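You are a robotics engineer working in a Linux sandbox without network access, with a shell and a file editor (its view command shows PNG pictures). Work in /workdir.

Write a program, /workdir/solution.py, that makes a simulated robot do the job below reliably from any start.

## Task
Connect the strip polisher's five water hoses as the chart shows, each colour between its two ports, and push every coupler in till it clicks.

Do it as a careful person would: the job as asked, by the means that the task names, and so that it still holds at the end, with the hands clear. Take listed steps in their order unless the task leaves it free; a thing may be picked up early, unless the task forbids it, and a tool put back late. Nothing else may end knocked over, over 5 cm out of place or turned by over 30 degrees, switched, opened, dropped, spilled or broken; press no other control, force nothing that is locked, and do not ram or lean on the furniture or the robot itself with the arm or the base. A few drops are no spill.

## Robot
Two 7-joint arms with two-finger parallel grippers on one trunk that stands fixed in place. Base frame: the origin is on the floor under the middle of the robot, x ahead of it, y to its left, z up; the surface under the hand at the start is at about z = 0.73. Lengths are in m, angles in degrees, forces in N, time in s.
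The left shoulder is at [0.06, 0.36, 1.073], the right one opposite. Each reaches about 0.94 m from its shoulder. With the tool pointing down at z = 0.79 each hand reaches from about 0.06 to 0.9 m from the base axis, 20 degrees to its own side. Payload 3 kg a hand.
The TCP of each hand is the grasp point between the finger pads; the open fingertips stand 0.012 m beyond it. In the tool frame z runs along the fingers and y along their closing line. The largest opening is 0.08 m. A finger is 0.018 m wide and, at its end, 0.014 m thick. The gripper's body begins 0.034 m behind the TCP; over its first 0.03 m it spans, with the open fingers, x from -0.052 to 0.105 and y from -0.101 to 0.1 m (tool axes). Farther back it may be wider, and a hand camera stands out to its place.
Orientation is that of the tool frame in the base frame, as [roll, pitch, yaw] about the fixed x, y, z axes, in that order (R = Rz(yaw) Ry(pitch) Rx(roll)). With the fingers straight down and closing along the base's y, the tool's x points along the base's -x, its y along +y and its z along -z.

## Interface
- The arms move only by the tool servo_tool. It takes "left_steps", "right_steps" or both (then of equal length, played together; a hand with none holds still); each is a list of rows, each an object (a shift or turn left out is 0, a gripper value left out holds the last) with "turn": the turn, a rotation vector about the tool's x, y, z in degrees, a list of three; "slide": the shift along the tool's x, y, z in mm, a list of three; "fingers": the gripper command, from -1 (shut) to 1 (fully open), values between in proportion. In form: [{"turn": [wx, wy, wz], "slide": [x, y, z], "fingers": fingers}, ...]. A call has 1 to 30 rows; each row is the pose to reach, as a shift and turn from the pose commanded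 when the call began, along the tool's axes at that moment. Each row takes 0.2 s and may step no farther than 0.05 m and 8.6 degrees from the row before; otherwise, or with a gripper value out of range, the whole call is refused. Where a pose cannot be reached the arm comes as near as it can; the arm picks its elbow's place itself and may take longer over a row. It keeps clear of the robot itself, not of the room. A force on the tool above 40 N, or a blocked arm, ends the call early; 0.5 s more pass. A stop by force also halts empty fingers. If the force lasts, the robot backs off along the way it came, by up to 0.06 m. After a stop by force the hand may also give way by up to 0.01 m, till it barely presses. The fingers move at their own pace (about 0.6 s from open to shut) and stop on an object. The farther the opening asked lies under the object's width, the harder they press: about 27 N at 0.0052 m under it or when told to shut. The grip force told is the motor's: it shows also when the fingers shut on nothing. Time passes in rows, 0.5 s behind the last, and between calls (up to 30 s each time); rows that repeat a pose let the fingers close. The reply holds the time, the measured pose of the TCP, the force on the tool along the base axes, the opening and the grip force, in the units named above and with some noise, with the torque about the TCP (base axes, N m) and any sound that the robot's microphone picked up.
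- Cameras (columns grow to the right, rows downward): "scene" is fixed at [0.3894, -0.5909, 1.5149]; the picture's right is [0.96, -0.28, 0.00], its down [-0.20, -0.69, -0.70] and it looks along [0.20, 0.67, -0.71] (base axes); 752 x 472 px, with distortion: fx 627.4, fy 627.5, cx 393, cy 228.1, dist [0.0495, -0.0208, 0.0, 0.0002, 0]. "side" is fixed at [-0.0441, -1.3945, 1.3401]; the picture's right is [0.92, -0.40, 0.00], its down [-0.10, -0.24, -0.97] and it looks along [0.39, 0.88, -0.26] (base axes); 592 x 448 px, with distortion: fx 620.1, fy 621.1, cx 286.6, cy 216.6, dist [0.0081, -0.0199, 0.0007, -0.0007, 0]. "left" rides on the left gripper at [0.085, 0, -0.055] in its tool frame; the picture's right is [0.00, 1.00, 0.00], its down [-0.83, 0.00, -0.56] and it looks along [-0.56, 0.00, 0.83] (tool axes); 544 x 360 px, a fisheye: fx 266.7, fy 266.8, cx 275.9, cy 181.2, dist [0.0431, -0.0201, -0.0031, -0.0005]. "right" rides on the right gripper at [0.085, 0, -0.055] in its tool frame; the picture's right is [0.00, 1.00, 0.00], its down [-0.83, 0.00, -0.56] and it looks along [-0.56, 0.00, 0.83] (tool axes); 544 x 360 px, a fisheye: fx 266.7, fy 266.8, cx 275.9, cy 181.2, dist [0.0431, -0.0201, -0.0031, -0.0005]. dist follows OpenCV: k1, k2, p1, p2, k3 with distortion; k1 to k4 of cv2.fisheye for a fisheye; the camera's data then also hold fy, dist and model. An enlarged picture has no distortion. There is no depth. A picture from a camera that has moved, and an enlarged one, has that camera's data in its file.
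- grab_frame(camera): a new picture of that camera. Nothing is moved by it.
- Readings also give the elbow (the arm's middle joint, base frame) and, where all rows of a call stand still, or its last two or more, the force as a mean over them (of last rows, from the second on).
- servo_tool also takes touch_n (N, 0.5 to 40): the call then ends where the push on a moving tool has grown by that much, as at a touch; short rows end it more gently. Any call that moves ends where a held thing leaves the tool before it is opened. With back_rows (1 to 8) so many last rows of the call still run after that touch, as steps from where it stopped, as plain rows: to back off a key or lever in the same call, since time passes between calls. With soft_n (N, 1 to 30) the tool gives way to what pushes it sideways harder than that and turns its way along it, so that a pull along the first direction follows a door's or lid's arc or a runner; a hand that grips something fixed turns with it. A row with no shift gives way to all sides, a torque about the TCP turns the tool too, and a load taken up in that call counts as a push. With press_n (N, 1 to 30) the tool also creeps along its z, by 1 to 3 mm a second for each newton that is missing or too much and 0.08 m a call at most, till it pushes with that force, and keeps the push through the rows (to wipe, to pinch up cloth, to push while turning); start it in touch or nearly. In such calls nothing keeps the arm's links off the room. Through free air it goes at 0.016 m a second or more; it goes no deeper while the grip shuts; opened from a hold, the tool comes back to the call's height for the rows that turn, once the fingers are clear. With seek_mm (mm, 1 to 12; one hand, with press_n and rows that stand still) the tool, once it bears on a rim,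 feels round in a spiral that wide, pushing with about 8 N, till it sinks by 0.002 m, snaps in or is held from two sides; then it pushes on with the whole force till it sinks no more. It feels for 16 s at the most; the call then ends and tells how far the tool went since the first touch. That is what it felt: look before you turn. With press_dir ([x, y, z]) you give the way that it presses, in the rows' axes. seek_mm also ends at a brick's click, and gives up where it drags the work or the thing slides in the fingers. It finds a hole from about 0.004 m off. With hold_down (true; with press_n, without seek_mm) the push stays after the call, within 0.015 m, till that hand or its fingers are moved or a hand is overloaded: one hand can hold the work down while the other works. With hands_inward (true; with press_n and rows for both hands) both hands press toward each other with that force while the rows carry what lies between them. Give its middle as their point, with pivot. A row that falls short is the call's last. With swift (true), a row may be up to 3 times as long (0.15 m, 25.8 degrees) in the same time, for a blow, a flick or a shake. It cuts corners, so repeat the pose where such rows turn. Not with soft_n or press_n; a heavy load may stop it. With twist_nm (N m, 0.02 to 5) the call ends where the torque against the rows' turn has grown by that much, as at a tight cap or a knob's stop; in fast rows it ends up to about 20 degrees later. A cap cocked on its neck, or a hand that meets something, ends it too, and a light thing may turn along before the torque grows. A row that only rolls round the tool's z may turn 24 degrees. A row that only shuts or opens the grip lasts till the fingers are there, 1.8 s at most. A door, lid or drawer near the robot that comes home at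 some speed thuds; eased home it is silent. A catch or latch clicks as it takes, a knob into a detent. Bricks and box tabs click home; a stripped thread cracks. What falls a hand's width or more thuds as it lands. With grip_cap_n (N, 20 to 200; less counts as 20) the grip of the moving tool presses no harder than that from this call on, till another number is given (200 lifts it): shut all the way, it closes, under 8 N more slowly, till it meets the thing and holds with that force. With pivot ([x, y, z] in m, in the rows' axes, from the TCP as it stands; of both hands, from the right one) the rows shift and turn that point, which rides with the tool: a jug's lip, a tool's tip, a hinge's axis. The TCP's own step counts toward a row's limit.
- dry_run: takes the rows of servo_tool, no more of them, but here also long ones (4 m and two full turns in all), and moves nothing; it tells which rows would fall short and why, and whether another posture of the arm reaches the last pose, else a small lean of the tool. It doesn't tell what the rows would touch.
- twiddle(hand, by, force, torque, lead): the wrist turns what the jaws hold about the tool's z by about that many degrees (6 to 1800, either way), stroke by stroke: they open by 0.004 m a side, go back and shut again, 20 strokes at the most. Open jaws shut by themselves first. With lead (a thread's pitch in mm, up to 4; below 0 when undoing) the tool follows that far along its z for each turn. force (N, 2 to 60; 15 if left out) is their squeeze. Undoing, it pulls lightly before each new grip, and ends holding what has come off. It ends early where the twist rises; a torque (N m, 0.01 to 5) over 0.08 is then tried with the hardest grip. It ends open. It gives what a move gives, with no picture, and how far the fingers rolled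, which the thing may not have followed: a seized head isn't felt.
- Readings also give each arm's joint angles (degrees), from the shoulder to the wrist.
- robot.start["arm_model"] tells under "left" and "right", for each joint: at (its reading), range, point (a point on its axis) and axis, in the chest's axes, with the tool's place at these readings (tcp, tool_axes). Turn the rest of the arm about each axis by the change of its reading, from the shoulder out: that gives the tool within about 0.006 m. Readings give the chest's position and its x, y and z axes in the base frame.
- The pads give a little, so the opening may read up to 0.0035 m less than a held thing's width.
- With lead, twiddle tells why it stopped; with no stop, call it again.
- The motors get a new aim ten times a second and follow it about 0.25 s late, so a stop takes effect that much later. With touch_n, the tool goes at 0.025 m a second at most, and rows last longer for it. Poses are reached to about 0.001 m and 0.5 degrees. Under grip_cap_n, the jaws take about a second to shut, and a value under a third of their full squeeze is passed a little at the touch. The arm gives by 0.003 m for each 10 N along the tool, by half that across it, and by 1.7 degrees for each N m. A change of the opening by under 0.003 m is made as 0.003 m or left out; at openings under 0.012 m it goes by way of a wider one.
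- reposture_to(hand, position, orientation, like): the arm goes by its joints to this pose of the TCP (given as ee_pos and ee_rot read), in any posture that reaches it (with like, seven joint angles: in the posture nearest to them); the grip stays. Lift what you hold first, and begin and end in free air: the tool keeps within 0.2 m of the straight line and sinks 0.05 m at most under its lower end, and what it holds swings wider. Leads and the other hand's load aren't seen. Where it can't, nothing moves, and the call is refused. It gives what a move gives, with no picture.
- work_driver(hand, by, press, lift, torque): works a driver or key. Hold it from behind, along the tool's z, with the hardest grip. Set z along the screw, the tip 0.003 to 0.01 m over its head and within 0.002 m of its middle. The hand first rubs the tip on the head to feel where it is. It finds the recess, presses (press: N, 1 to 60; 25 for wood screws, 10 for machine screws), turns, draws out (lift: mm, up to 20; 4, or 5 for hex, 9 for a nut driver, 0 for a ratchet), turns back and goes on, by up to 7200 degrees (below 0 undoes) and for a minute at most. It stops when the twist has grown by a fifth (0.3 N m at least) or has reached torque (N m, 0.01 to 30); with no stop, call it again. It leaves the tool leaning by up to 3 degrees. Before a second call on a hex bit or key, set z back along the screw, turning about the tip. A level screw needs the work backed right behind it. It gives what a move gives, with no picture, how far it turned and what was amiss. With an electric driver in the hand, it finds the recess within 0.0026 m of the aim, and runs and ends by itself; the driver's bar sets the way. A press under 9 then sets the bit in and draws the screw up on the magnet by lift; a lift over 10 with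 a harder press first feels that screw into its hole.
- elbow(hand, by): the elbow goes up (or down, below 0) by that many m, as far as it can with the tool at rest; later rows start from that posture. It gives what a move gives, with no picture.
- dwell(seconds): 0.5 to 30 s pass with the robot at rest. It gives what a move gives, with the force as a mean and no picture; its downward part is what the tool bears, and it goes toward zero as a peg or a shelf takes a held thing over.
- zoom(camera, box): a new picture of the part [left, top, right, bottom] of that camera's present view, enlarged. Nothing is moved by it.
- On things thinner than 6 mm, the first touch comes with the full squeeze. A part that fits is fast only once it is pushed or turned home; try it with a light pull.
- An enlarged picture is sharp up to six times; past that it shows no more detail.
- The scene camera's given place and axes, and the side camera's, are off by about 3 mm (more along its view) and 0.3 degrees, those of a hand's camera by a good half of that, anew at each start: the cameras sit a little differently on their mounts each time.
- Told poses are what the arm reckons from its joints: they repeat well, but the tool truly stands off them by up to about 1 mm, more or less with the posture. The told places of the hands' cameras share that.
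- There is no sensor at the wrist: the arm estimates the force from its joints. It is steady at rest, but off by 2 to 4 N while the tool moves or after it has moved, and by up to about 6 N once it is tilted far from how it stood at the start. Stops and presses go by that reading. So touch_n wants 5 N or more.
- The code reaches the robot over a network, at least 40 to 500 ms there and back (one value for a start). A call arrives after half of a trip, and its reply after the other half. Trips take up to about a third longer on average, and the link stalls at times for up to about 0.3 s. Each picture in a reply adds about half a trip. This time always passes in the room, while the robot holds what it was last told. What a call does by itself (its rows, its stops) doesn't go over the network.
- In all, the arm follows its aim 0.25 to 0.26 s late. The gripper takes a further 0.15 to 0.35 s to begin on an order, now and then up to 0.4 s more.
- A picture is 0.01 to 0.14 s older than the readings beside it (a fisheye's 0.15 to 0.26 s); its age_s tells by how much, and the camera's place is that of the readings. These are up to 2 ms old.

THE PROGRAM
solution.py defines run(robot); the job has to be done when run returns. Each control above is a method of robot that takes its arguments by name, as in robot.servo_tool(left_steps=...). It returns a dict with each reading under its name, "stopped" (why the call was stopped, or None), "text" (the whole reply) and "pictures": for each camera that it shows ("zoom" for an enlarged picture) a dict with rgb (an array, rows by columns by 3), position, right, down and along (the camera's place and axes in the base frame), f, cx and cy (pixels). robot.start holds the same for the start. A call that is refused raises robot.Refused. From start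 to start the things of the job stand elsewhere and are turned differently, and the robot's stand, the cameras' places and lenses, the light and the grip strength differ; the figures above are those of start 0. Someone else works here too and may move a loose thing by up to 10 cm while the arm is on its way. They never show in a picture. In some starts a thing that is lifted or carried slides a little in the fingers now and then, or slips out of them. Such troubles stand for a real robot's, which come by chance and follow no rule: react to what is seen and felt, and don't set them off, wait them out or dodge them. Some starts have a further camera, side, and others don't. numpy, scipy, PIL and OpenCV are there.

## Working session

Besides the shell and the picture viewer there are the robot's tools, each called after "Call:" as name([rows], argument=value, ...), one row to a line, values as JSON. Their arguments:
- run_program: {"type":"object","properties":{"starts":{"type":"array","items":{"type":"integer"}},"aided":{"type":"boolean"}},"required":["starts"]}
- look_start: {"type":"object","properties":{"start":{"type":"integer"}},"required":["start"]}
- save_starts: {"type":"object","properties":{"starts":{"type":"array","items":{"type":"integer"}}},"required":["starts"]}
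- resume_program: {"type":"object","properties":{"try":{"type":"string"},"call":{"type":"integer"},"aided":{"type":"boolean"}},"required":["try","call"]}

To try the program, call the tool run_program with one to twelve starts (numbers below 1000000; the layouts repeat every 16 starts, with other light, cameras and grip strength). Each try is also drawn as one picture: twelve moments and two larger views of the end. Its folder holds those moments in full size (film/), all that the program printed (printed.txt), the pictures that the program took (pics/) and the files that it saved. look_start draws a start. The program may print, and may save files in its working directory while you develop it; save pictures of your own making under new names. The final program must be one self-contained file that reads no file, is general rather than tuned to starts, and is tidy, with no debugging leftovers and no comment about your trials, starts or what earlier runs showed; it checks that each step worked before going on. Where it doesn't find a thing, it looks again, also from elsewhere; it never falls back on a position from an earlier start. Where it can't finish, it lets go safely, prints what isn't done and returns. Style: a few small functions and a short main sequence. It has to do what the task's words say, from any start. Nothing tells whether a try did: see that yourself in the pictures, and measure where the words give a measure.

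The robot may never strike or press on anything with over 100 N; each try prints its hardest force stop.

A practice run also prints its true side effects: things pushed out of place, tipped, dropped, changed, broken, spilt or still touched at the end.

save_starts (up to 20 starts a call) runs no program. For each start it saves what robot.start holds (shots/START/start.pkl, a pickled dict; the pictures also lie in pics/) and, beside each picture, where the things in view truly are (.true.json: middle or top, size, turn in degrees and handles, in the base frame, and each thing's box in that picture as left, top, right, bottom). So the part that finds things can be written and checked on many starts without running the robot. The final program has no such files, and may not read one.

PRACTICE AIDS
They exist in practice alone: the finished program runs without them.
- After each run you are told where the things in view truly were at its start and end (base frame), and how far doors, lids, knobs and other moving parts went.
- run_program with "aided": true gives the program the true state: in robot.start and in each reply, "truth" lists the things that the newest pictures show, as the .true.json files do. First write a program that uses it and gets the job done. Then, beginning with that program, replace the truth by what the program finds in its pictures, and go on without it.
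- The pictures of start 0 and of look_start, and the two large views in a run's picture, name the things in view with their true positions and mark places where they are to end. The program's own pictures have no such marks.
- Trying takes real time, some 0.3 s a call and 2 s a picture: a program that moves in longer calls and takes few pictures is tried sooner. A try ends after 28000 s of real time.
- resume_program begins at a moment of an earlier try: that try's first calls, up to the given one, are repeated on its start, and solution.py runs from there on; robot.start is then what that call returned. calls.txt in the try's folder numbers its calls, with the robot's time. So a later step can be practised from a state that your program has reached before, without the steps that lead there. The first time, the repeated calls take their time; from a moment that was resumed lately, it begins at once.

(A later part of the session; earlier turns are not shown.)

```bash
cd /workdir && cat runs/034_start80/log.txt | sed -E 's/ +/ /g' | cut -c1-120
```

```text
start [ 0.6566 -0.0787 0.7903] [0.666, -0.079, 0.782] [-1.1 -1.1 0.9] ''
out [ 0.6566 -0.0787 0.7903] [0.666, -0.079, 0.782] [ 1.4 -1.8 1.2] ''
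out [ 0.6565 -0.0787 0.7903] [0.666, -0.079, 0.782] [3.6 0.2 0.6] ''
out [ 0.6565 -0.0787 0.7903] [0.666, -0.079, 0.782] [ 5.6 -0.2 0.5] ''
out [ 0.6559 -0.079 0.7903] [0.666, -0.079, 0.782] [ 8.1 0.9 -0.5] ''
out [ 0.6559 -0.0791 0.7903] [0.666, -0.079, 0.782] [ 8.1 1. -0.5] ''
out [ 0.6546 -0.0788 0.7903] [0.665, -0.079, 0.782] [ 8.1 -0.3 -0.6] ''
out [ 0.6544 -0.0788 0.7902] [0.664, -0.079, 0.782] [8. 0.3 0.9] ''
out [ 0.6534 -0.0788 0.7903] [0.663, -0.079, 0.782] [ 8. -0.2 0.6] ''
out [ 0.6529 -0.0788 0.7902] [0.663, -0.079, 0.782] [ 8.2 -0.7 0.7] ''
out [ 0.6497 -0.0786 0.7901] [0.659, -0.079, 0.782] [ 1.4 -1.4 2.9] ''
out [ 0.6485 -0.0787 0.7899] [0.658, -0.079, 0.782] [ 1.1 -0.6 3.3] ''
out [ 0.6485 -0.0787 0.7899] [0.658, -0.079, 0.782] [ 1.1 -0.7 3.2] ''
out [ 0.646 -0.0785 0.7901] [0.656, -0.079, 0.782] [-2.8 -1.4 4.3] 'heard: pop'
out [ 0.6451 -0.0786 0.7901] [0.655, -0.079, 0.782] [-2.6 -1.2 4.3] ''
in [ 0.6451 -0.0786 0.7901] [0.655, -0.079, 0.782] [-2.6 -1.3 4.4] ''
in [ 0.6452 -0.0785 0.79 ] [0.655, -0.079, 0.782] [-5.7 -2.4 4.9] ''
in [ 0.6464 -0.0786 0.7902] [0.656, -0.079, 0.782] [-5.4 -1.1 3.4] ''
in [ 0.6472 -0.0786 0.7901] [0.657, -0.079, 0.782] [-7.2 -1.7 4.7] ''
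in [ 0.6476 -0.0786 0.7902] [0.657, -0.079, 0.782] [-7.2 -1.8 3.6] ''
in [ 0.6479 -0.0784 0.7901] [0.658, -0.079, 0.782] [-7.9 -1.9 5. ] ''
in [ 0.648 -0.0784 0.7902] [0.658, -0.079, 0.782] [-8.2 -2.1 3.8] ''
in [ 0.6502 -0.0786 0.7904] [0.66, -0.079, 0.782] [-6.6 -2.9 3.5] ''
in [ 0.6505 -0.0786 0.7905] [0.66, -0.079, 0.782] [-8.2 -3. 3.6] ''
in [ 0.6506 -0.0786 0.7905] [0.66, -0.079, 0.782] [-8.7 -2.9 3.6] ''
in [ 0.6512 -0.0784 0.7902] [0.661, -0.079, 0.782] [-11. -4. 4.2] ''
in [ 0.6514 -0.0784 0.7902] [0.661, -0.079, 0.782] [-12.3 -4.7 4.4] ''
in [ 0.6519 -0.0786 0.7904] [0.662, -0.079, 0.782] [-14.3 -4. 4.5] ''
in [ 0.652 -0.0786 0.7904] [0.662, -0.079, 0.782] [-15. -4.1 4.6] ''
in [ 0.6523 -0.0785 0.7904] [0.662, -0.079, 0.782] [-16.5 -5.9 4.9] ''
in [ 0.6524 -0.0784 0.7902] [0.662, -0.079, 0.782] [-18. -5.6 5.1] ''
in [ 0.6525 -0.0784 0.7902] [0.662, -0.079, 0.782] [-18.7 -5.7 5.1] ''
in [ 0.6565 -0.0788 0.7904] [0.666, -0.079, 0.782] [-12.5 -4.2 3.8] 'heard: snap'
in [ 0.6567 -0.0788 0.7904] [0.666, -0.079, 0.782] [-12.8 -4.2 3.9] ''
in [ 0.6567 -0.0789 0.7904] [0.666, -0.079, 0.782] [-15. -4. 4.1] ''
in [ 0.6567 -0.0789 0.7905] [0.666, -0.079, 0.782] [-19. -5.4 5. ] ''
in [ 0.6568 -0.0789 0.7905] [0.666, -0.079, 0.782] [-19. -5.4 4.8] ''
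```

```bash
cd /workdir && cat build.sh && wc -l src/*.py && cat src/job.py
```

```text
cd /workdir; cat src/motion.py src/vision.py src/couplers.py src/station.py src/plan.py src/job.py > core.py
if [ "$1" = final ]; then cp core.py solution.py; else cat core.py src/dbg.py > solution.py; fi
python -c "import solution"
   59 src/couplers.py
  103 src/dbg.py
   32 src/exp1.py
   22 src/exp2.py
   34 src/exp3.py
   19 src/exp4.py
   11 src/exp5.py
   13 src/exp6.py
  237 src/job.py
  114 src/motion.py
  188 src/plan.py
  112 src/station.py
  133 src/vision.py
 1077 total


def holds(arm, widths=SLEEVE):
    return widths[0] < arm.opening < widths[1]


def let_go(arm, opening):
    """Opens the fingers and goes up; a hose that has caught on them is given slack, so that it drops off."""
    arm.move(opening=opening, hold=2)
    arm.move(arm.place - arm.turn.apply([0, 0, 0.025]) + 0.03 * UP, touch_n=10)
    for _ in range(4):
        if arm.move([*arm.place[:2], OVERHEAD], opening=0.07, touch_n=10):
            return
        arm.move(arm.place + 0.025 * level(np.degrees(np.arctan2(arm.force[1], arm.force[0]))), touch_n=10)
    arm.move([*arm.place[:2], OVERHEAD], step=0.01)


def take(arm, grip):
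    """Lowers the open fingers till they touch, and shuts them; tells whether they hold what was meant."""
    above = grip.place - 0.05 * grip.inward
    if (arm.move([*above[:2], OVERHEAD], grip.heading, grip.tilt, grip.opening) and arm.move(above, step=0.025)
            and arm.move(grip.place - 0.022 * grip.inward, grip.heading, grip.tilt, step=0.01)):
        arm.move(grip.place + 0.003 * grip.inward, step=0.002, touch_n=6)
        arm.move(arm.place - 0.0007 * grip.inward)
        low_enough = (grip.place - arm.place) @ grip.inward < 0.0085
        if low_enough and any(arm.move(opening=0, hold=3) for _ in range(2)) and holds(arm, grip.widths):
            return True
    let_go(arm, grip.opening)
    return False


def carry(arm, place, heading=None, tilt=None):
    """Moves what is held, and goes back a little where a hose snags; tells whether it got there."""
    start = np.r_[arm.place, arm.heading, arm.tilt]
    if arm.move(place, heading, tilt, touch_n=12):
        return True
    back = start - np.r_[arm.place, arm.heading, arm.tilt]
    back *= 0.025 / max(np.linalg.norm(back[:3]), 0.025)
    arm.move(arm.place + back[:3], arm.heading + back[3], arm.tilt + back[4], step=0.01)
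    return False


def set_down(arm, height):
    arm.move([*arm.place[:2], height - 0.002], step=0.003, touch_n=6)
    arm.move(arm.place + 0.001 * UP)
    let_go(arm, max(arm.opening + 0.013, SIDE_OPENING))


def drag(arm, grip, way, lift, turn=0):
    """Takes hold and moves a little above the bench, or higher if it snags there; tells whether it all went well."""
    if not take(arm, grip):
        return False
    goal = arm.place + way
    for height in (lift, lift + 0.05):
        climb = np.r_[(arm.place + (0.1 + 2 * lift) * (goal - arm.place))[:2], goal[2] + height]
        if arrived := carry(arm, climb) and carry(arm, goal + height * UP, grip.heading + turn):
            break
    held = holds(arm, grip.widths)
    set_down(arm, goal[2])
    return arrived and held


def fetch(arm, station, sheets, k, pose, covered, tries):
    """Moves the coupler for port k to a free spot, by another grip after each that failed.

    One that has sprung back from there is lifted onto the hoses that it leans against.
    """
    colour, spot = station.colours[k], free_spot(station, sheets, k, pose, tries)
    neck, way = pose[:3] - 0.04 * axis_of(pose), spot - pose[:3]
    hose = best_hose_grip(station, sheets, colour, lambda place: np.linalg.norm(place - neck), 0.1 + 0.05 * tries)
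    lift, across = 0.012 if covered else 0.025, level(pose[3] + 90)
    start, last_way = station.drags.get(k, (pose[:3], 0 * way))
    if np.linalg.norm(pose[:3] - start) < 0.4 * abs(last_way @ across):
        way, lift = -0.02 * np.sign(last_way @ across) * across, 0.03
    options = [(end_grip(station, sheets, colour, pose), way, lift),
               (hose, hose and (pull_goal(station, colour, hose.place, pose, spot) - hose.place) * [1, 1, 0], 0.012),
               (side_grip(arm, station, k, pose), way, 0.008)]
    options = [option for option in options if option[0]]
    if options:
        grip, way, lift = options[station.failures[k] % len(options)]
        if drag(arm, grip, way, lift):
            station.drags[k] = pose[:3], way
        else:
            station.failures[k] += 1
            station.misses.append(grip.place)


def sweep(arm, station, k, grip):
    """Brings up a hose that hangs over the edge: the shut fingers push it along the bench, and it slides round them."""
    side, low = station.side_of(k), BENCH + 0.015
    start = np.array([station.face - DEPTH + 0.025, grip.place[1] - 0.055 * side, low])
    if arm.move([*start[:2], OVERHEAD], 180, 0, 0) and arm.move(start + 0.03 * UP, step=0.025):
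        arm.move(start, step=0.002, touch_n=6)
        arm.move([station.face - 0.19, station.ports[k, 1] + 0.06 * side, low], touch_n=8)
    arm.move(arm.place - [0.01, 0.025 * side, 0])
    let_go(arm, 0)


def haul(arm, station, k, grip):
    """Pinches a hose whose free end is hidden, and swings that end out onto the open bench."""
    side, port = station.side_of(k), station.ports[station.mate(k)]
    away = grip.heading + (180 if level(grip.heading) @ (grip.place - port) < 0 else 0)
    radius = 0.9 * np.linalg.norm((grip.place - port)[:2])
    out = min(0.22, 0.7 * radius)
    goal = np.r_[station.face - out, port[1] + side * np.sqrt(radius ** 2 - out ** 2), grip.place[2]]
    if not drag(arm, grip, goal - grip.place, 0.015, np.clip(wrap(180 - 90 * side - away), -90, 90)):
        station.misses.append(grip.place)


def push_home(arm, aim):
    """Feels the held coupler into the port that lies ahead of the aim and rocks it in; tells whether it clicked."""
    clicks = arm.heard.count('snap')
    arm.move(aim - [0.018, 0, 0], touch_n=6)
    for seek, pitch in ((8, 5), (12, 8)):
        for turn in (None, [0, -pitch, 0], [0, pitch, 0], [0, 0, 4], [0, 0, -4]):
            if arm.heard.count('snap') == clicks and holds(arm) and np.linalg.norm((arm.place - aim)[1:]) < 0.01:
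                press = {'press_n': 25, 'press_dir': arm.turn.inv().apply([1, 0, 0]).tolist()}
                if turn:
                    arm.rock(turn, [0.026, 0, -0.008], **press)
                else:
                    arm.move(seek_mm=seek, **press)
    arm.move(arm.place + np.clip(arm.force * [0.0003, 0.0001, 0.0001], -0.008, 0.001))
    return arm.heard.count('snap') > clicks


def plug(arm, station, k, grip, spot):
    """Carries a coupler to port k and pushes it home, or else lays it at the spot; tells whether it was lifted."""
    if not take(arm, grip):
        return False
    aim = station.ports[k] + (ABOVE + (grip.place - arm.place) @ grip.inward) * UP
    front, final = np.array([station.face - 0.125, aim[1], CARRY]), 180 - 180 * station.side_of(k)
    sideways = np.clip(grip.heading, final - 50, final + 50)
    lifted = carry(arm, np.r_[(arm.place + 0.1 * (front - arm.place))[:2], CARRY - 0.01])
    if lifted and carry(arm, front, sideways, SIDE_TILT) and carry(arm, front + [0.05, 0, 0], final):
        if carry(arm, aim - [0.05, 0, 0], final, SIDE_TILT) and holds(arm) and push_home(arm, aim):
            station.plugged.add(k)
        elif holds(arm):
            arm.move([front[0] + 0.05, *arm.place[1:]], step=0.01)
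            carry(arm, front, sideways, SIDE_TILT)
    if k in station.plugged or not holds(arm):
        let_go(arm, SIDE_OPENING + 0.002)
    else:
        carry(arm, spot + 0.045 * UP, grip.heading)
        set_down(arm, spot[2] + 0.008)
    return lifted


def work_on(arm, station, sheets, k, pose, tries, due):
    """Plugs a coupler that is due and can be taken by its sides, else frees it; tells whether it was found."""
    pose, covered = inspect(arm, station.colours[k], pose)
    grip = due and pose is not None and (not covered or tries % 3 == 0) and side_grip(arm, station, k, pose)
    if grip:
        if plug(arm, station, k, grip, free_spot(station, sheets, k, pose, tries)):
            return True
        pose, covered = inspect(arm, station.colours[k], pose)
    if pose is not None:
        fetch(arm, station, sheets, k, pose, covered, tries)
    return pose is not None


def arm_for(arms, station, k):
    """A hose's right end is for the right arm, whose wrist turns that way, unless the port is too far for it."""
    reaches = arms[1].spare_reach(station.ports[k] - [0.015, 0, 0], 0, SIDE_TILT) > 0
    return arms[1] if station.side_of(k) < 0 and reaches else arms[0]


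def take_turn(arms, station, arm, task, *details):
    """Parks the other arm, lets this one do the task and brings it back to its lookout."""
    park(arms[arm is arms[0]])
    outcome = task(arm, station, *details)
    arm.move([station.face - 0.17, arm.place[1], OVERHEAD + 0.02])
    arm.straighten(lookout(arm, station), 15)
    return outcome


def hinders(station, k, j, pose):
    """Whether the coupler for port j would be fenced in, or be pushed off the bench, if port k were plugged now."""
    if j == station.mate(k):
        return station.face - pose[0] > DEPTH - 0.06
    return ORDER.index(j) > ORDER.index(k) and station.shade(k, pose[:3]) > 0


def next_step(arms, station, turn, tries):
    """Looks over the bench and does one thing toward the next port: clears its way, frees its coupler or plugs it."""
    sheets, loose = survey(arms, station, turn)
    due = [k for k in ORDER if k not in station.plugged and (k in loose or station.mate(k) in station.plugged)]
    if not due:
        return
    k = min(due, key=lambda k: ORDER.index(k) + 1.5 * max(tries[k] - 5, 0))
    in_way = [j for j, pose in loose.items() if tries[k, j] < 3 and hinders(station, k, j, pose)]
    if in_way and k in loose:
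        j = min(in_way, key=lambda j: loose[j][0])
        take_turn(arms, station, arm_near(arms, loose[j]), work_on, sheets, j, loose[j], tries[k, j], False)
        tries[k, j] += 1
        return
    tries[k] += 1
    if k in loose:
        pose, plugger = loose[k], arm_for(arms, station, k)
        arm = plugger if plugger.spare_reach(pose[:3], pose[3], SIDE_TILT) > 0 else arm_near(arms, pose)
        if take_turn(arms, station, arm, work_on, sheets, k, pose, tries[k] - 1, arm is plugger):
            return
    tries[k, 'unseen'] += 1
    grip = tries[k, 'unseen'] % 2 == 0 and station.mate(k) in station.plugged and outer_grip(station, sheets, k)
    if grip:
        task = sweep if station.face - grip.place[0] > DEPTH - 0.06 else haul
        take_turn(arms, station, arm_near(arms, grip.place), task, k, grip)


def connect(arms, station):
    """Works till all couplers are seen to sit home, and looks at them again whenever one is heard to pop out."""
    tries, pops = Counter(), 0
    for turn in range(ROUNDS):
        next_step(arms, station, turn, tries)
        heard = sum(arm.heard.count('pop') for arm in arms)
        if not station.unplugged() or heard > pops:
            station.plugged, pops = seated(arms, station), heard
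        if not station.unplugged():
            return


def run(robot):
    arms = [Arm(robot, 'left'), Arm(robot, 'right')]
    station = find_station(arms)
    if station is None:
        print('Not done: the ports or the chart could not be made out, so no hose is connected.')
        return
    try:
        connect(arms, station)
    except robot.Refused as refusal:
        print('Stopped, because the robot refused a move:', refusal)
        for arm in arms:
            if arm.place[2] < OVERHEAD - 0.01:
                let_go(arm, SIDE_OPENING)
    for arm in arms:
        park(arm)
    for k in station.unplugged():
        print(f'Not done: the {station.colours[k]} hose is not plugged into port {k + 1}, counted from the left.')
```

```bash
cd /workdir && cat src/motion.py src/vision.py
```

```text
"""Connects the strip polisher's five water hoses as its chart shows.

Lengths are in m and angles in degrees. A heading is a level direction, counted from the base's x toward its y.
A coupler's pose is the middle of its sleeve, its heading and its pitch. Ports are numbered from the left.
"""
from collections import Counter, namedtuple
from itertools import product

import cv2
import numpy as np
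from scipy.optimize import least_squares
from scipy.spatial.transform import Rotation

UP = np.array([0.0, 0.0, 1.0])
BENCH, DEPTH = 0.73, 0.29  # the bench's height, and its depth in front of the ports
RESTING, CARRY, OVERHEAD = BENCH + 0.008, BENCH + 0.08, BENCH + 0.18
HUES = {'red': 0, 'yellow': 45, 'green': 133, 'blue': 222}
COLOURS = [*HUES, 'black']
ROUNDS = 60

# The grip across a coupler's sleeve: its tilt and opening, its place from the sleeve's middle, and the held width.
SIDE_TILT, SIDE_OPENING, BEHIND, ABOVE, SLEEVE = 35, 0.024, 0.007, 0.0075, (0.0125, 0.0175)
Grip = namedtuple('Grip', 'place heading tilt inward opening widths')


def level(heading):
    return np.array([np.cos(np.radians(heading)), np.sin(np.radians(heading)), 0.0])


def others(colour):
    return [other for other in COLOURS if other != colour]


def wrap(angle):
    return (angle + 180) % 360 - 180


def tool_turn(heading, tilt):
    """The camera side faces the heading and the fingers lean that way by the tilt."""
    return Rotation.from_euler('ZY', [heading + 180, 180 + tilt], degrees=True)


class Arm:
    """One arm, moved by place, heading and tilt. Heading 180 is the untwisted wrist."""

    def __init__(self, robot, side):
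        self.robot, self.side = robot, side
        self.out = 1 if side == 'left' else -1
        self.mount, self.grey, self.heard = np.zeros(6), None, ''
        self.read(robot.start, 180)

    def read(self, reply, heading):
        self.heard += ''.join(line for line in reply['text'].split('\n') if line.startswith('heard'))
        self.place = np.array(reply[self.side + '_ee_pos'])
        self.turn = Rotation.from_euler('xyz', reply[self.side + '_ee_rot'], degrees=True)
        self.force = np.array(reply[self.side + '_force'])
        self.opening = reply[self.side + '_opening']
        _, across, along = self.turn.as_matrix().T
        self.heading = heading + wrap(np.degrees(np.arctan2(across[0], -across[1])) - heading)
        self.tilt = np.degrees(np.arctan2(along @ level(self.heading), -along[2]))

    def row(self, stance, lean=(0, 0, 0)):
        """The row that leads to a stance: a place, a heading and a tilt."""
        turn = tool_turn(*stance[3:]) * Rotation.from_rotvec(lean, degrees=True)
        return {'slide': (self.turn.inv().apply(stance[:3] - self.place) * 1000).tolist(),
                'turn': (self.turn.inv() * turn).as_rotvec(degrees=True).tolist()}

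    def spare_reach(self, places, heading, tilt):
        """How much farther the arm could stretch with the tool at these places."""
        wrists = places - 0.207 * tool_turn(heading, tilt).apply([0, 0, 1])
        return 0.785 - np.linalg.norm(wrists - [0.06, 0.36 * self.out, 1.073], axis=-1)

    def move(self, place=None, heading=None, tilt=None, opening=None, step=0.04, hold=0, **options):
        """Goes there in a straight line; tells whether it got there without a stop."""
        goal = np.r_[self.place if place is None else place,
                     self.heading if heading is None else heading,
                     self.tilt if tilt is None else tilt]
        while True:
            start = np.r_[self.place, self.heading, self.tilt]
            way = goal - start
            lean = (tool_turn(*start[3:]).inv() * self.turn).as_rotvec(degrees=True)
            count = int(max(np.linalg.norm(way[:3]) / step, (np.hypot(*way[3:]) + np.linalg.norm(lean)) / 8)) + 1
            shares = list(np.arange(1, count + 1) / count)
            shares = shares[:20] if count > 22 else shares + [1.0] * hold
            fingers = {} if opening is None else {'fingers': opening / 0.04 - 1}
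            rows = [{**self.row(start + share * way, (1 - share) * lean), **fingers} for share in shares]
            reply = self.robot.servo_tool(**{self.side + '_steps': rows}, **options)
            self.read(reply, start[3] + shares[-1] * way[3] * (0.5 if reply['stopped'] else 1))
            if reply['stopped'] or shares[-1] == 1 or 'out of reach' in reply['text']:
                return not reply['stopped'] and np.linalg.norm(self.place - goal[:3]) < 0.006

    def hover(self, target, height):
        """Holds the camera over a target, leaning back where the arm would be stretched."""
        for tilt in (10, 0, -10):
            place = target + Rotation.from_euler('y', tilt - 10, degrees=True).apply(height * UP)
            if self.spare_reach(place, 180, tilt) > 0:
                break
        self.move(place, 180, tilt, SIDE_OPENING, hold=3)

    def rock(self, turn, pivot, **options):
        """Turns the tool about a point and back again; both are given along the base's axes."""
        rows = [{'turn': (share * self.turn.inv().apply(turn)).tolist()} for share in (0.3, 0.6, 1, 1, 1, 0.5, 0)]
        pivot = self.turn.inv().apply(pivot).tolist()
        self.read(self.robot.servo_tool(**{self.side + '_steps': rows}, pivot=pivot, **options), self.heading)

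    def straighten(self, place, tilt):
        """Goes through free air to an untwisted posture with the elbow up; where no way is found, from elsewhere."""
        orientation = tool_turn(180, tilt).as_euler('xyz', degrees=True).tolist()
        for _ in range(6):
            try:
                return self.read(self.robot.reposture_to(hand=self.side, position=list(place), orientation=orientation,
                                                         like=[0, 15, 0, 120, 0, 70, 0]), 180)
            except self.robot.Refused:
                self.move(0.7 * self.place + 0.3 * np.array(place) + 0.02 * UP, 0.85 * self.heading + 0.15 * 180)


def ramp(value, low, high):
    return np.clip((value - low) / (high - low), 0, 1)


class View:
    """A picture from a hand's camera, with the mount error of that camera taken out."""

    def __init__(self, arm, box=None):
        if box is None:
            self.data = arm.robot.grab_frame(camera=arm.side)['pictures'][arm.side]
        else:
            self.data = arm.robot.zoom(camera=arm.side, box=box)['pictures']['zoom']
        self.side = arm.side
        self.correct(arm.mount)
        if arm.grey is None:
            arm.grey = self.bench_grey()
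        self.grey = arm.grey

    def correct(self, mount):
        axes = np.array([self.data[name] for name in ('right', 'down', 'along')])
        self.eye = np.array(self.data['position']) + mount[:3] @ axes
        self.axes = Rotation.from_rotvec(mount[3:]).as_matrix() @ axes

    def pixels(self, points):
        data, local = self.data, (points - self.eye) @ self.axes.T
        if data.get('model') == 'fisheye':
            radius = np.hypot(local[..., 0], local[..., 1]) + 1e-9
            angle = np.arctan2(radius, local[..., 2])
            scale = angle * np.polyval([*data['dist'][::-1], 1], angle ** 2) / radius
        else:
            scale = 1 / np.maximum(local[..., 2], 1e-3)
        return local[..., :2] * scale[..., None] * [data['f'], data.get('fy', data['f'])] + [data['cx'], data['cy']]

    def colours(self, points):
        pixels = self.pixels(points).astype(np.float32)
        return cv2.remap(self.data['rgb'].astype(np.float32), pixels, None, cv2.INTER_LINEAR)

    def bench_grey(self):
        x, y = np.meshgrid(np.linspace(0.5, 0.65, 40), np.linspace(-0.1, 0.4, 80))
        seen = self.colours(np.dstack([x, y, x * 0 + BENCH])).reshape(-1, 3)
        return np.median(seen[seen.sum(1) > 0], axis=0)


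class Sheet:
    """A view laid flat on a plane square to one base axis, as a layer from 0 to 1 for each colour."""

    def __init__(self, view, low, high, grain):
        self.eye, self.low, self.grain = view.eye, np.array(low, float), grain
        self.normal = int(np.argmin(np.subtract(high, low)))
        self.spans = [axis for axis in range(3) if axis != self.normal]
        ticks = [np.arange(a, b + grain / 2, grain) for a, b in zip(low, high)]
        self.points = np.stack(np.meshgrid(*ticks, indexing='ij'), -1).squeeze(self.normal)
        rgb = view.colours(self.points) / view.grey
        self.rgb = rgb  # DEV
        light = self.light = rgb.mean(2)
        self.seen = light > 0.05
        tint = self.tint = rgb @ np.exp(2j * np.pi * np.arange(3) / 3) / (3 * light + 0.03)
        hue, strength = np.angle(tint, deg=True), np.abs(tint)
        self.layers = {name: ramp(strength, 0.07, 0.19) * ramp(np.abs(wrap(hue - HUES[name])), 26, 16) for name in HUES}
        ground = cv2.medianBlur(np.clip(light * 100, 5, 255).astype(np.uint8), 2 * int(0.025 / grain) + 1) / 100
        grey = ramp(strength, 0.12, 0.07) * self.seen
        gloss = np.ones((2 * int(0.003 / grain) + 1,) * 2)
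        self.layers['black'] = np.minimum(cv2.morphologyEx(ramp(light / ground, 0.8, 0.6) * grey, cv2.MORPH_CLOSE, gloss), grey)
        self.layers = {name: cv2.GaussianBlur(layer.astype(np.float32), (0, 0), 0.0007 / grain)
                       for name, layer in self.layers.items()}

    def place(self, row, column):
        place = self.low.copy()
        place[self.spans] += np.array([row, column]) * self.grain
        return place

    def sample(self, layer, points):
        """The layer's values where the camera sees these points, given as rows of points."""
        rays = points - self.eye
        hits = self.eye + rays * ((self.low - self.eye)[self.normal] / rays[..., [self.normal]])
        cells = ((hits - self.low) / self.grain)[..., self.spans[::-1]]
        return cv2.remap(layer, cells.astype(np.float32), None, cv2.INTER_LINEAR)


def find_rings(view, face):
    """Where the brass rings of the ports appear on the plane x = face."""
    sheet = Sheet(view, [face, -0.5, BENCH - 0.04], [face, 0.8, BENCH + 0.15], 0.0005)
    brass = cv2.GaussianBlur((sheet.tint * np.exp(-0.5j)).real, (0, 0), 1.5) > 0.06
    rings = []
    for outline in cv2.findContours(brass.astype(np.uint8), cv2.RETR_EXTERNAL, cv2.CHAIN_APPROX_NONE)[0]:
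        radius, moments = cv2.minEnclosingCircle(outline)[1], cv2.moments(outline)
        if 0.006 < radius * sheet.grain < 0.02 and moments['m00'] > 0.85 * np.pi * radius ** 2:
            row, column = moments['m01'] / moments['m00'], moments['m10'] / moments['m00']
            middle = round(row), round(column)
            if sheet.light[middle] < 0.8 * sheet.light[middle[0], middle[1] + round(0.7 * radius)]:
                rings.append(sheet.place(row, column))
    return rings


def at_port_height(view, ring):
    return view.eye + (ring - view.eye) * (BENCH + 0.05 - view.eye[2]) / (ring[2] - view.eye[2])


def adjust_ports(sightings, sides):
    """Fits the ports' places and both cameras' mount errors to (view, ring) pairs; ports from left to right."""
    rough = np.array([at_port_height(view, ring) for view, ring in sightings])
    order = [i for i in np.argsort(-rough[:, 1]) if abs(rough[i, 0] - np.median(rough[:, 0])) < 0.03]
    groups = [g for g in np.split(order, np.flatnonzero(np.diff(rough[order, 1]) < -0.02) + 1) if len(g) > 1]
    seen = [(k, sightings[i][0], sightings[i][0].pixels(sightings[i][1])) for k, g in enumerate(groups) for i in g]

    def misfit(values):
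        mounts, ports = dict(zip(sides, values[:12].reshape(2, 6))), values[12:].reshape(-1, 3)
        for view in {view for _, view, _ in seen}:
            view.correct(mounts[view.side])
        errors = [(view.pixels(ports[k]) - pixel) / view.data['f'] / 0.0015 for k, view, pixel in seen]
        off_row = (ports - np.median(ports, axis=0))[:, ::2]
        return np.r_[np.ravel(errors), np.tanh(off_row / 0.003).ravel() * 8, values[:12] / np.tile(np.repeat([0.0015, 0.002], 3), 2)]

    guess = np.r_[np.zeros(12), np.ravel([rough[g].mean(0) for g in groups])]
    fit = least_squares(misfit, guess, x_scale=0.001, loss='soft_l1')
    return fit.x[12:].reshape(-1, 3), fit.x[:12].reshape(2, 6)


def read_chart(view, face):
    """The colours of the chart's lines where they leave the port marks, from left to right."""
    sheet = Sheet(view, [face + 0.2, -0.3, BENCH + 0.17], [face + 0.2, 0.6, BENCH + 0.45], 0.001)
    names = np.array(COLOURS + [''])
    labels = np.argmax([sheet.layers[name] for name in COLOURS] + [sheet.light * 0 + 0.5], axis=0)
    readings = []
    for row in labels[::-1].T:
        runs = [run for run in np.split(row, np.flatnonzero(np.diff(row)) + 1) if 3 <= len(run) <= 14]
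        colours = [str(names[run[0]]) for run in runs if names[run[0]]]
        if sorted(colours) == sorted(COLOURS * 2):
            readings.append(tuple(colours))
    best = max(readings, key=readings.count, default=None)
    return best if readings.count(best) >= 5 else None
```

```bash
cd /workdir && cat src/couplers.py src/station.py src/plan.py
```

```text
def patch(along, across):
    return np.array([(a, side * b) for a in along for b in across for side in (1, -1)]) / 1000


# A coupler's outline in mm from the middle of its sleeve: (points, brass or own colour, weight).
OUTLINE = [(patch(np.linspace(-12.5, 12.5, 7), (3, 6.5)), False, 1.0),
           (patch(np.linspace(-12, 12, 5), (9.5,)), False, -0.5),
           (patch((-15.5, 15.5), (6.5,)), False, -0.2),
           (patch((-25, -29, -33), (0,)), False, 0.1),
           (patch((32, 36, 40), (0,)), False, -0.15),
           (patch((16, 19, 22, 25), (2,)), True, 0.25),
           (patch((-16, -18, -20), (3,)), True, 0.2),
           (np.r_[patch((18, 23), (5.5,)), patch((29,), (1,))], True, -0.15)]
SPOTS = np.concatenate([points for points, _, _ in OUTLINE])
OWN, BRASS = (np.concatenate([np.full(len(points), weight / len(points) * (brass == kind))
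                              for points, brass, weight in OUTLINE]) for kind in (False, True))

# Where the fingers come down beside a sleeve, and the middle and the two sides of a short run of hose.
FOOTPRINT = patch(np.linspace(-14, 6, 6), np.linspace(14, 26, 5))
HOSE_CORE, HOSE_FLANKS = patch(np.linspace(-18, 18, 7), (1,)), patch(np.linspace(-12, 12, 5), (8, 11))


def axis_of(pose):
    heading, pitch = np.radians(pose[..., 3]), np.radians(pose[..., 4])
    return np.stack([np.cos(heading) * np.cos(pitch), np.sin(heading) * np.cos(pitch), np.sin(pitch)], -1)


def likeness(sheet, colour, poses):
    axis = axis_of(poses)
    side = np.cross(axis, poses[:, :3] - sheet.eye)
    side /= np.linalg.norm(side, axis=1, keepdims=True)
    points = poses[:, None, :3] + SPOTS[:, :1] * axis[:, None] + SPOTS[:, 1:] * side[:, None]
    return sheet.sample(sheet.layers[colour], points) @ OWN + sheet.sample(sheet.layers['yellow'], points) @ BRASS


def fit_coupler(sheets, colour, pose, spread):
    """The pose near the given one that best fits the coupler's outline in all sheets, and how well."""
    chance, spread = np.random.default_rng(0), np.array(spread, float)
    for _ in range(14):
        poses = pose + chance.normal(size=(300, 5)) * spread
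        scores = np.mean([likeness(sheet, colour, poses) for sheet in sheets], axis=0)
        best = poses[np.argsort(-scores)[:15]]
        pose, spread = best.mean(0), np.minimum(0.5 * spread + 0.7 * best.std(0), spread)
    return pose, scores.max()


def find_couplers(sheet, colour):
    """Poses of couplers that lie on the bench, each with its likeness."""
    blurred = cv2.GaussianBlur(sheet.layers[colour], (0, 0), 0.006 / sheet.grain)
    peaks = (blurred > 0.5) & (blurred == cv2.dilate(blurred, np.ones((15, 15))))
    found = []
    for cell in np.argwhere(peaks):
        poses = np.array([[*sheet.place(*cell), heading, 0] for heading in range(0, 360, 6)])
        start = poses[np.argmax(likeness(sheet, colour, poses))]
        found.append(max((fit_coupler([sheet], colour, start + [0, 0, 0, flip, 0], [0.004, 0.004, 0, 8, 0])
                          for flip in (0, 180)), key=lambda fit: fit[1]))
    return found


def block(xs, ys, zs):
    return np.array(np.meshgrid(xs, ys, zs)).reshape(3, -1).T


# The hand in its tool frame: body, back block and camera.
HAND = np.concatenate([block([-0.016, 0.016], np.linspace(-0.101, 0.101, 15), [-0.034]),
                       block([-0.024, 0.024], [-0.101, 0.101], [-0.09]),
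                       block([-0.052, -0.03], [-0.018, 0, 0.018], [-0.043, -0.083]),
                       block([0.093], [-0.012, 0.012], [-0.047]), block([0.112], [-0.012, 0.012], [-0.071])])

# The order of the ports: the hoses that end up lowest come first.
ORDER = (8, 9, 1, 2, 4, 3, 7, 5, 6, 0)


class Station:
    """The row of ports, from left to right, with the colour that each takes and those that are plugged."""

    def __init__(self, ports, colours):
        self.ports, self.colours, self.plugged = ports, colours, set()
        self.failures, self.misses, self.drags = Counter(), [], {}
        self.face, self.middle = np.median(ports[:, 0]), (ports[0, 1] + ports[-1, 1]) / 2

    def pair(self, colour):
        return [k for k, wanted in enumerate(self.colours) if wanted == colour]

    def free(self, colour):
        return [k for k in self.pair(colour) if k not in self.plugged]

    def unplugged(self):
        return [k for k in range(len(self.ports)) if k not in self.plugged]

    def mate(self, k):
        return sum(self.pair(self.colours[k])) - k

    def anchors(self, colour):
        return self.ports[[k for k in self.pair(colour) if k in self.plugged]]

    def leash(self, k, place):
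        """How far from its plugged end the hose for port k may be drawn by a point that now lies at the place."""
        port = self.ports[self.mate(k)]
        if self.mate(k) not in self.plugged:
            return np.inf
        return max(np.linalg.norm(place - port) + 0.005, np.linalg.norm(self.ports[k] - port) + 0.08)

    def side_of(self, k):
        """1 for the left port of its hose, -1 for the right one."""
        return 1 if k == self.pair(self.colours[k])[0] else -1

    def shade(self, k, places):
        """Above 0 at places that the hose from port k hangs over or fences in."""
        near, far = self.ports[[k, self.mate(k)], 1]
        if self.mate(k) not in self.plugged and ORDER.index(self.mate(k)) > ORDER.index(k):
            far = np.clip(far, near - 0.08, near + 0.08)
        aside, out = places[..., 1] - (near + far) / 2, self.face - places[..., 0]
        loop = 1 - ((aside / (abs(near - far) / 2 + 0.04)) ** 4 + (out / 0.19) ** 4) ** 0.25
        return np.maximum(loop, np.minimum(1 - out / 0.07, 1 - abs(places[..., 1] - near) / 0.12))

    def clearance(self, places, heading, tilt):
        """How far the hand at each of these places stays from the housings and the plugged couplers."""
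        x, y, z = np.moveaxis(np.array(places)[..., None, :] + tool_turn(heading, tilt).apply(HAND), -1, 0)
        gaps = np.maximum(self.face - x, z - BENCH - 0.13)
        for port in self.ports[list(self.plugged)]:
            gaps = np.minimum(gaps, np.max([self.face - 0.045 - x, abs(y - port[1]) - 0.008, z - port[2] - 0.008], axis=0))
        return gaps.min(-1)


def park(arm):
    arm.straighten([0.38, 0.08 + 0.53 * arm.out, BENCH + 0.3], 0)


def find_ports(arms):
    """Looks at the ports from afar, then from three sides with each hand, which also calibrates its camera."""
    left, views = arms[0], []
    park(arms[1])
    for aside in (0, 0.05, -0.05, 0.1, -0.1):
        left.move([0.52, 0.15 + aside, BENCH + 0.29], 180, -15, hold=3)
        views += [View(left, [50, 60, 290, 300]), View(left, [260, 60, 500, 300])]
        rough = np.array([at_port_height(view, ring) for view in views for ring in find_rings(view, 0.73)])
        if len(rough) < 4:
            continue
        face, middle = np.median(rough[:, 0]), (rough[:, 1].min() + rough[:, 1].max() + aside) / 2
        for arm in arms:
            for back, out, up, turn, tilt in ((0.15, 0.08, 0.19, 25, -20), (0.15, 0.26, 0.19, -25, -20), (0.09, 0.18, 0.22, 0, 10)):
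                arm.move([face - back, middle + out * arm.out, BENCH + up], 180 + turn * arm.out, tilt, hold=3)
                views.append(View(arm, [120, 20, 430, 300]))
            park(arm)
        ports, mounts = adjust_ports([(view, ring) for view in views for ring in find_rings(view, face)],
                                     [arm.side for arm in arms])
        ports = ports[abs(ports[:, 0] - np.median(ports[:, 0])) < 0.005]
        if len(ports) == 2 * len(COLOURS):
            for arm, mount in zip(arms, mounts):
                arm.mount = mount
            return ports
    return None


def find_chart(arm, ports):
    face, middle = np.median(ports[:, 0]), (ports[0, 1] + ports[-1, 1]) / 2
    for back, aside, up in ((0.16, 0, 0.42), (0.2, 0.04, 0.4), (0.13, -0.04, 0.44), (0.22, 0, 0.36)):
        arm.move([face - back, middle + aside, BENCH + up], 180, -32, hold=3)
        colours = read_chart(View(arm, [130, 75, 420, 355]), face)
        if colours:
            return colours
    return None


def find_station(arms):
    ports = find_ports(arms)
    colours = None if ports is None else find_chart(arms[0], ports)
    return colours and Station(ports, colours)


def lookout(arm, station):
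    return np.array([station.face - 0.135, station.middle + 0.19 * arm.out, BENCH + 0.25])


def arm_near(arms, place):
    return arms[0] if place[1] > 0.05 else arms[1]


def loose_ends(station, sheets, colour):
    """The poses of a hose's unplugged couplers, each under the port that it is to go to."""
    free, poses = station.free(colour), []
    fits = [fit for sheet in sheets if free for fit in find_couplers(sheet, colour)]
    for pose, score in sorted(fits, key=lambda fit: -fit[1]):
        enough = 0.75 if station.face - pose[0] < DEPTH - 0.005 else 0.95
        if score > enough and all(np.linalg.norm(pose[:3] - other[:3]) > 0.025 for other in poses):
            poses.append(pose)
    poses = poses[:len(free)]
    leftness = [pose[1] + 0.2 * axis_of(pose)[1] for pose in poses]
    divide = np.mean(leftness if len(poses) == 2 else station.ports[station.pair(colour), 1])
    return {free[0] if left > divide else free[-1]: pose for left, pose in zip(leftness, poses)}


def look_down(arm, station, y):
    """The sheet of the bench as it is seen from above at this y."""
    arm.move(lookout(arm, station) * [1, 0, 1] + [0, y, 0], 180, 15, SIDE_OPENING, hold=3)
    return Sheet(View(arm), [station.face - DEPTH - 0.045, y - 0.28, RESTING],
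                 [station.face + 0.008, y + 0.28, RESTING], 0.001)


def survey(arms, station, turn):
    """Looks over the bench with both hands, each turn from a new place; gives the sheets and the loose couplers."""
    sheets = [look_down(arm, station, lookout(arm, station)[1] + 0.03 * np.sin(2 * turn)) for arm in arms]
    return sheets, {k: pose for colour in COLOURS for k, pose in loose_ends(station, sheets, colour).items()}


def cover(sheets, colour, pose):
    """How much of another hose is in the space where the fingers would come down."""
    room = block(np.linspace(-0.025, 0.008, 12), np.linspace(-0.019, 0.019, 14), np.linspace(0.01, 0.05, 11))
    points = (pose[:3] + room @ [level(pose[3]), level(pose[3] + 90), UP])[None]
    return max((np.minimum(*(sheet.sample(sheet.layers[other], points) for sheet in sheets)) > 0.6).sum()
               for other in others(colour))


def inspect(arm, colour, pose):
    """Looks closely from two sides; gives the coupler's pose, or None, and whether another hose covers it."""
    sheets, middle, around = [], np.r_[pose[:2], RESTING], np.array([0.07, 0.07, 0])
    for side in (1, -1):
        arm.hover(middle + 0.045 * side * level(pose[3] % 180 + 90), OVERHEAD - RESTING)
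        sheets.append(Sheet(View(arm, [176, 45, 376, 245]), middle - around, middle + around, 0.0005))
    fits = [fit_coupler(sheets, colour, pose + [0, 0, up, flip, 0], [0.004, 0.004, 0.005, 6, 8])
            for up in (-0.012, 0, 0.015) for flip in (0, 180)]
    pose, score = max(fits, key=lambda fit: fit[1])
    pose[4] *= ramp(abs(pose[2] - RESTING), 0.001, 0.005)
    return (pose if score > 0.9 else None), cover(sheets, colour, pose) > 35


def sits_home(arm, station, k):
    """Looks down on port k, if need be from several sides; tells whether its coupler sits in it."""
    port = station.ports[k]
    poses = np.array([[port[0] - out, *port[1:], 0, 0] for out in np.arange(0.011, 0.019, 0.0005)])
    for aside in (0, 0.04, -0.04):
        arm.hover(port + [-0.01, aside, 0], 0.15)
        sheet = Sheet(View(arm, [176, 45, 376, 245]), port - [0.08, 0.05, 0], port + [0.02, 0.05, 0], 0.0005)
        if likeness(sheet, station.colours[k], poses).max() > 0.5:
            return True
    return False


def seated(arms, station):
    """The plugged ports whose couplers are seen to sit home."""
    home = set()
    for arm, idle in (arms, arms[::-1]):
        park(idle)
        arm.straighten(lookout(arm, station), 15)
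        ports = [k for k in sorted(station.plugged) if arm is arm_near(arms, station.ports[k])]
        home |= {k for k in ports if sits_home(arm, station, k)}
        arm.move([station.face - 0.12, arm.place[1], OVERHEAD + 0.05])
    return home


def clutter(sheets, places, heading, colours, margin):
    """How much of these hoses lies where the fingers come down beside each of the places."""
    points = places[:, None] + margin * FOOTPRINT @ [level(heading), level(heading + 90)]
    layers = [sheet.sample(sheet.layers[colour], points) for sheet in sheets for colour in colours]
    return np.max([*layers, np.zeros(points.shape[:2])], axis=0).mean(-1)


def room_for(station, places, heading):
    return station.clearance(places - BEHIND * level(heading) + 0.008 * UP, heading, SIDE_TILT)


def free_spot(station, sheets, k, pose, tries):
    """The nearest place where the coupler for port k can wait and be taken by its sides, with its hose slack."""
    colour = station.colours[k]
    spots = block(station.face - np.arange(0.08, DEPTH - 0.04, 0.004), pose[1] + np.arange(-0.12, 0.121, 0.004), RESTING)
    way, aloft = spots - pose[:3], [other for other in others(colour) if len(station.anchors(other))]
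    cost = np.linalg.norm(way, axis=1) + 0.7 * np.maximum(-way @ level(pose[3]), 0)
    for margin in (0.4, 1.0, 1.4):
        cost += 0.25 * clutter(sheets, spots, pose[3], others(colour), margin)
        cost += 0.25 * clutter(sheets, spots + 0.025 * UP, pose[3], aloft, margin)
    ahead = [j for j in station.plugged | set(ORDER[:ORDER.index(k)]) if station.colours[j] != colour]
    cost += 0.3 * np.max([ramp(station.shade(j, spots), -0.1, 0.1) for j in ahead] + [0 * cost], axis=0)
    cost += 2.5 * np.maximum(station.side_of(k) * (station.ports[k, 1] - spots[:, 1]), 0)
    if not len(station.anchors(colour)):
        cost += 3 * np.maximum(station.face - spots[:, 0] - (DEPTH - 0.09), 0)
    limits = [0.022 + 0.005 * min(tries, 4) - room_for(station, spots, pose[3]),
              0.02 + 0.01 * min(tries, 3) - np.linalg.norm(way, axis=1),
              abs(spots[:, 1] - station.middle) - 0.38,
              np.linalg.norm(spots - station.ports[station.mate(k)], axis=1) - station.leash(k, pose[:3])]
    return spots[np.argmin(cost + 10 * np.maximum(limits, 0).sum(0))]


def pull_goal(station, colour, place, pose, spot):
    """Where to take a pinched place of a hose, so that its coupler follows to the spot and isn't shoved at the ports."""
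    goals = block(station.face - np.arange(0.08, DEPTH - 0.05, 0.005), place[1] + np.arange(-0.15, 0.15, 0.005), RESTING)
    ahead = pose[:3] - place
    cost = np.linalg.norm(goals - spot + 1.2 * ahead, axis=1) + 0.5 * np.maximum(station.face - 0.2 - goals[:, 0], 0)
    limits = [np.linalg.norm(goals - port, axis=1) - np.linalg.norm(place - port) for port in station.anchors(colour)]
    limits.append((goals - place) @ ahead * max(ahead[0], 0) / (ahead @ ahead))
    return goals[np.argmin(cost + 10 * np.maximum(limits, 0).sum(0))]


def hose_runs(sheet, station, colour):
    """Gives, heading by heading, the places where a hose runs that way on the bench and may be pinched."""
    layer = sheet.layers[colour]
    places = sheet.points[::2, ::2][layer[::2, ::2] > 0.7]
    good = (station.face - places[:, 0] < DEPTH - 0.02) & (abs(places[:, 1] - station.middle) < 0.36)
    good &= abs(places[:, 1] - sheet.eye[1]) < 0.23
    for shunned, gap in [(port, 0.16) for port in station.anchors(colour)] + [(miss, 0.02) for miss in station.misses]:
        good &= np.linalg.norm(places - shunned, axis=1) > gap
    for heading in range(90, 270, 10) if good.any() else ():
        core, flanks = (sheet.sample(layer, places[good, None] + part @ [level(heading), level(heading + 90)]).mean(1)
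                        for part in (HOSE_CORE, HOSE_FLANKS))
        yield heading, places[good][(core > 0.8) & (flanks < 0.1)]


def hose_grips(station, sheets, colour):
    """All pinches of a hose that the hand has room for, square to the hose or askew."""
    for sheet, skew in product(sheets, (0, 20, 40)):
        for along, places in hose_runs(sheet, station, colour):
            heading, tilt = along + np.clip(180 - along, -skew, skew), -skew / 4
            if len(places):
                crowd = sum(clutter([sheet], places, heading + turn, others(colour), margin)
                            for turn in (0, 180) for margin in (0.45, 0.75 + skew / 100, 1.1 + skew / 100))
                places = places[(crowd < 0.12) & (station.clearance(places + 0.005 * UP, heading, tilt) > 0.004)]
            for place in places:
                yield Grip(np.r_[place[:2], BENCH + 0.0125], heading, tilt, -UP,
                           SIDE_OPENING + 0.0004 * skew, (0.003, 0.01 + 0.0002 * skew))


def best_hose_grip(station, sheets, colour, distance, limit=np.inf):
    """The pinch with the least distance, by a measure of the caller's, or None; pinches askew count as farther."""
    grips = [(distance(grip.place) + 1.5 * (grip.opening - SIDE_OPENING), grip)
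             for grip in hose_grips(station, sheets, colour)]
    return min([(limit, None), *grips], key=lambda pair: pair[0])[1]


def outer_grip(station, sheets, k):
    """The pinch of the hose for port k that is farthest from its plugged end, or None."""
    port = station.ports[station.mate(k)]
    return best_hose_grip(station, sheets, station.colours[k], lambda place: -np.linalg.norm(place - port))


def end_grip(station, sheets, colour, pose):
    """A pinch of the sleeve's two ends, which needs no room beside it, or None."""
    skew = wrap(2 * (pose[3] - 90)) / 2
    places = pose[:3] + np.outer((0, 0.004, -0.004), level(pose[3] + 90))
    crowd = sum(clutter(sheets, places, pose[3] + turn, others(colour), margin)
                for turn in (90, 270) for margin in (0.8, 1.2))
    place = places[np.argmin(crowd - [0.1, 0, 0])]
    for slip, tilt in [*product([0], (-10, -20, -27, -32, -37)), *product([10], (-10, -20))]:
        heading = 180 + skew - np.clip(skew, -slip, slip)
        inward = tool_turn(heading, tilt).apply([0, 0, 1])
        if station.clearance(place - 0.017 * inward, heading, tilt) > 0.006 and pose[2] > BENCH:
            return Grip(place - 0.0165 * inward, heading, tilt, inward, 0.036, (0.024, 0.032))
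    return None


def side_grip(arm, station, k, pose):
    """A grip across the sleeve, or None; its heading is counted so that the wrist untwists the hose on the way."""
    if min(room_for(station, pose[:3], pose[3]) - 0.005, arm.spare_reach(pose[:3], pose[3], SIDE_TILT), pose[2] - BENCH) < 0:
        return None
    side, axis = station.side_of(k), axis_of(pose)
    heading = 180 - 180 * side + side * ((side * pose[3] + 60) % 360 - 60)
    inward = np.cross(level(heading + 90), axis)
    return Grip(pose[:3] - BEHIND * axis - ABOVE * inward, heading, SIDE_TILT + pose[4], inward, SIDE_OPENING, SLEEVE)
```

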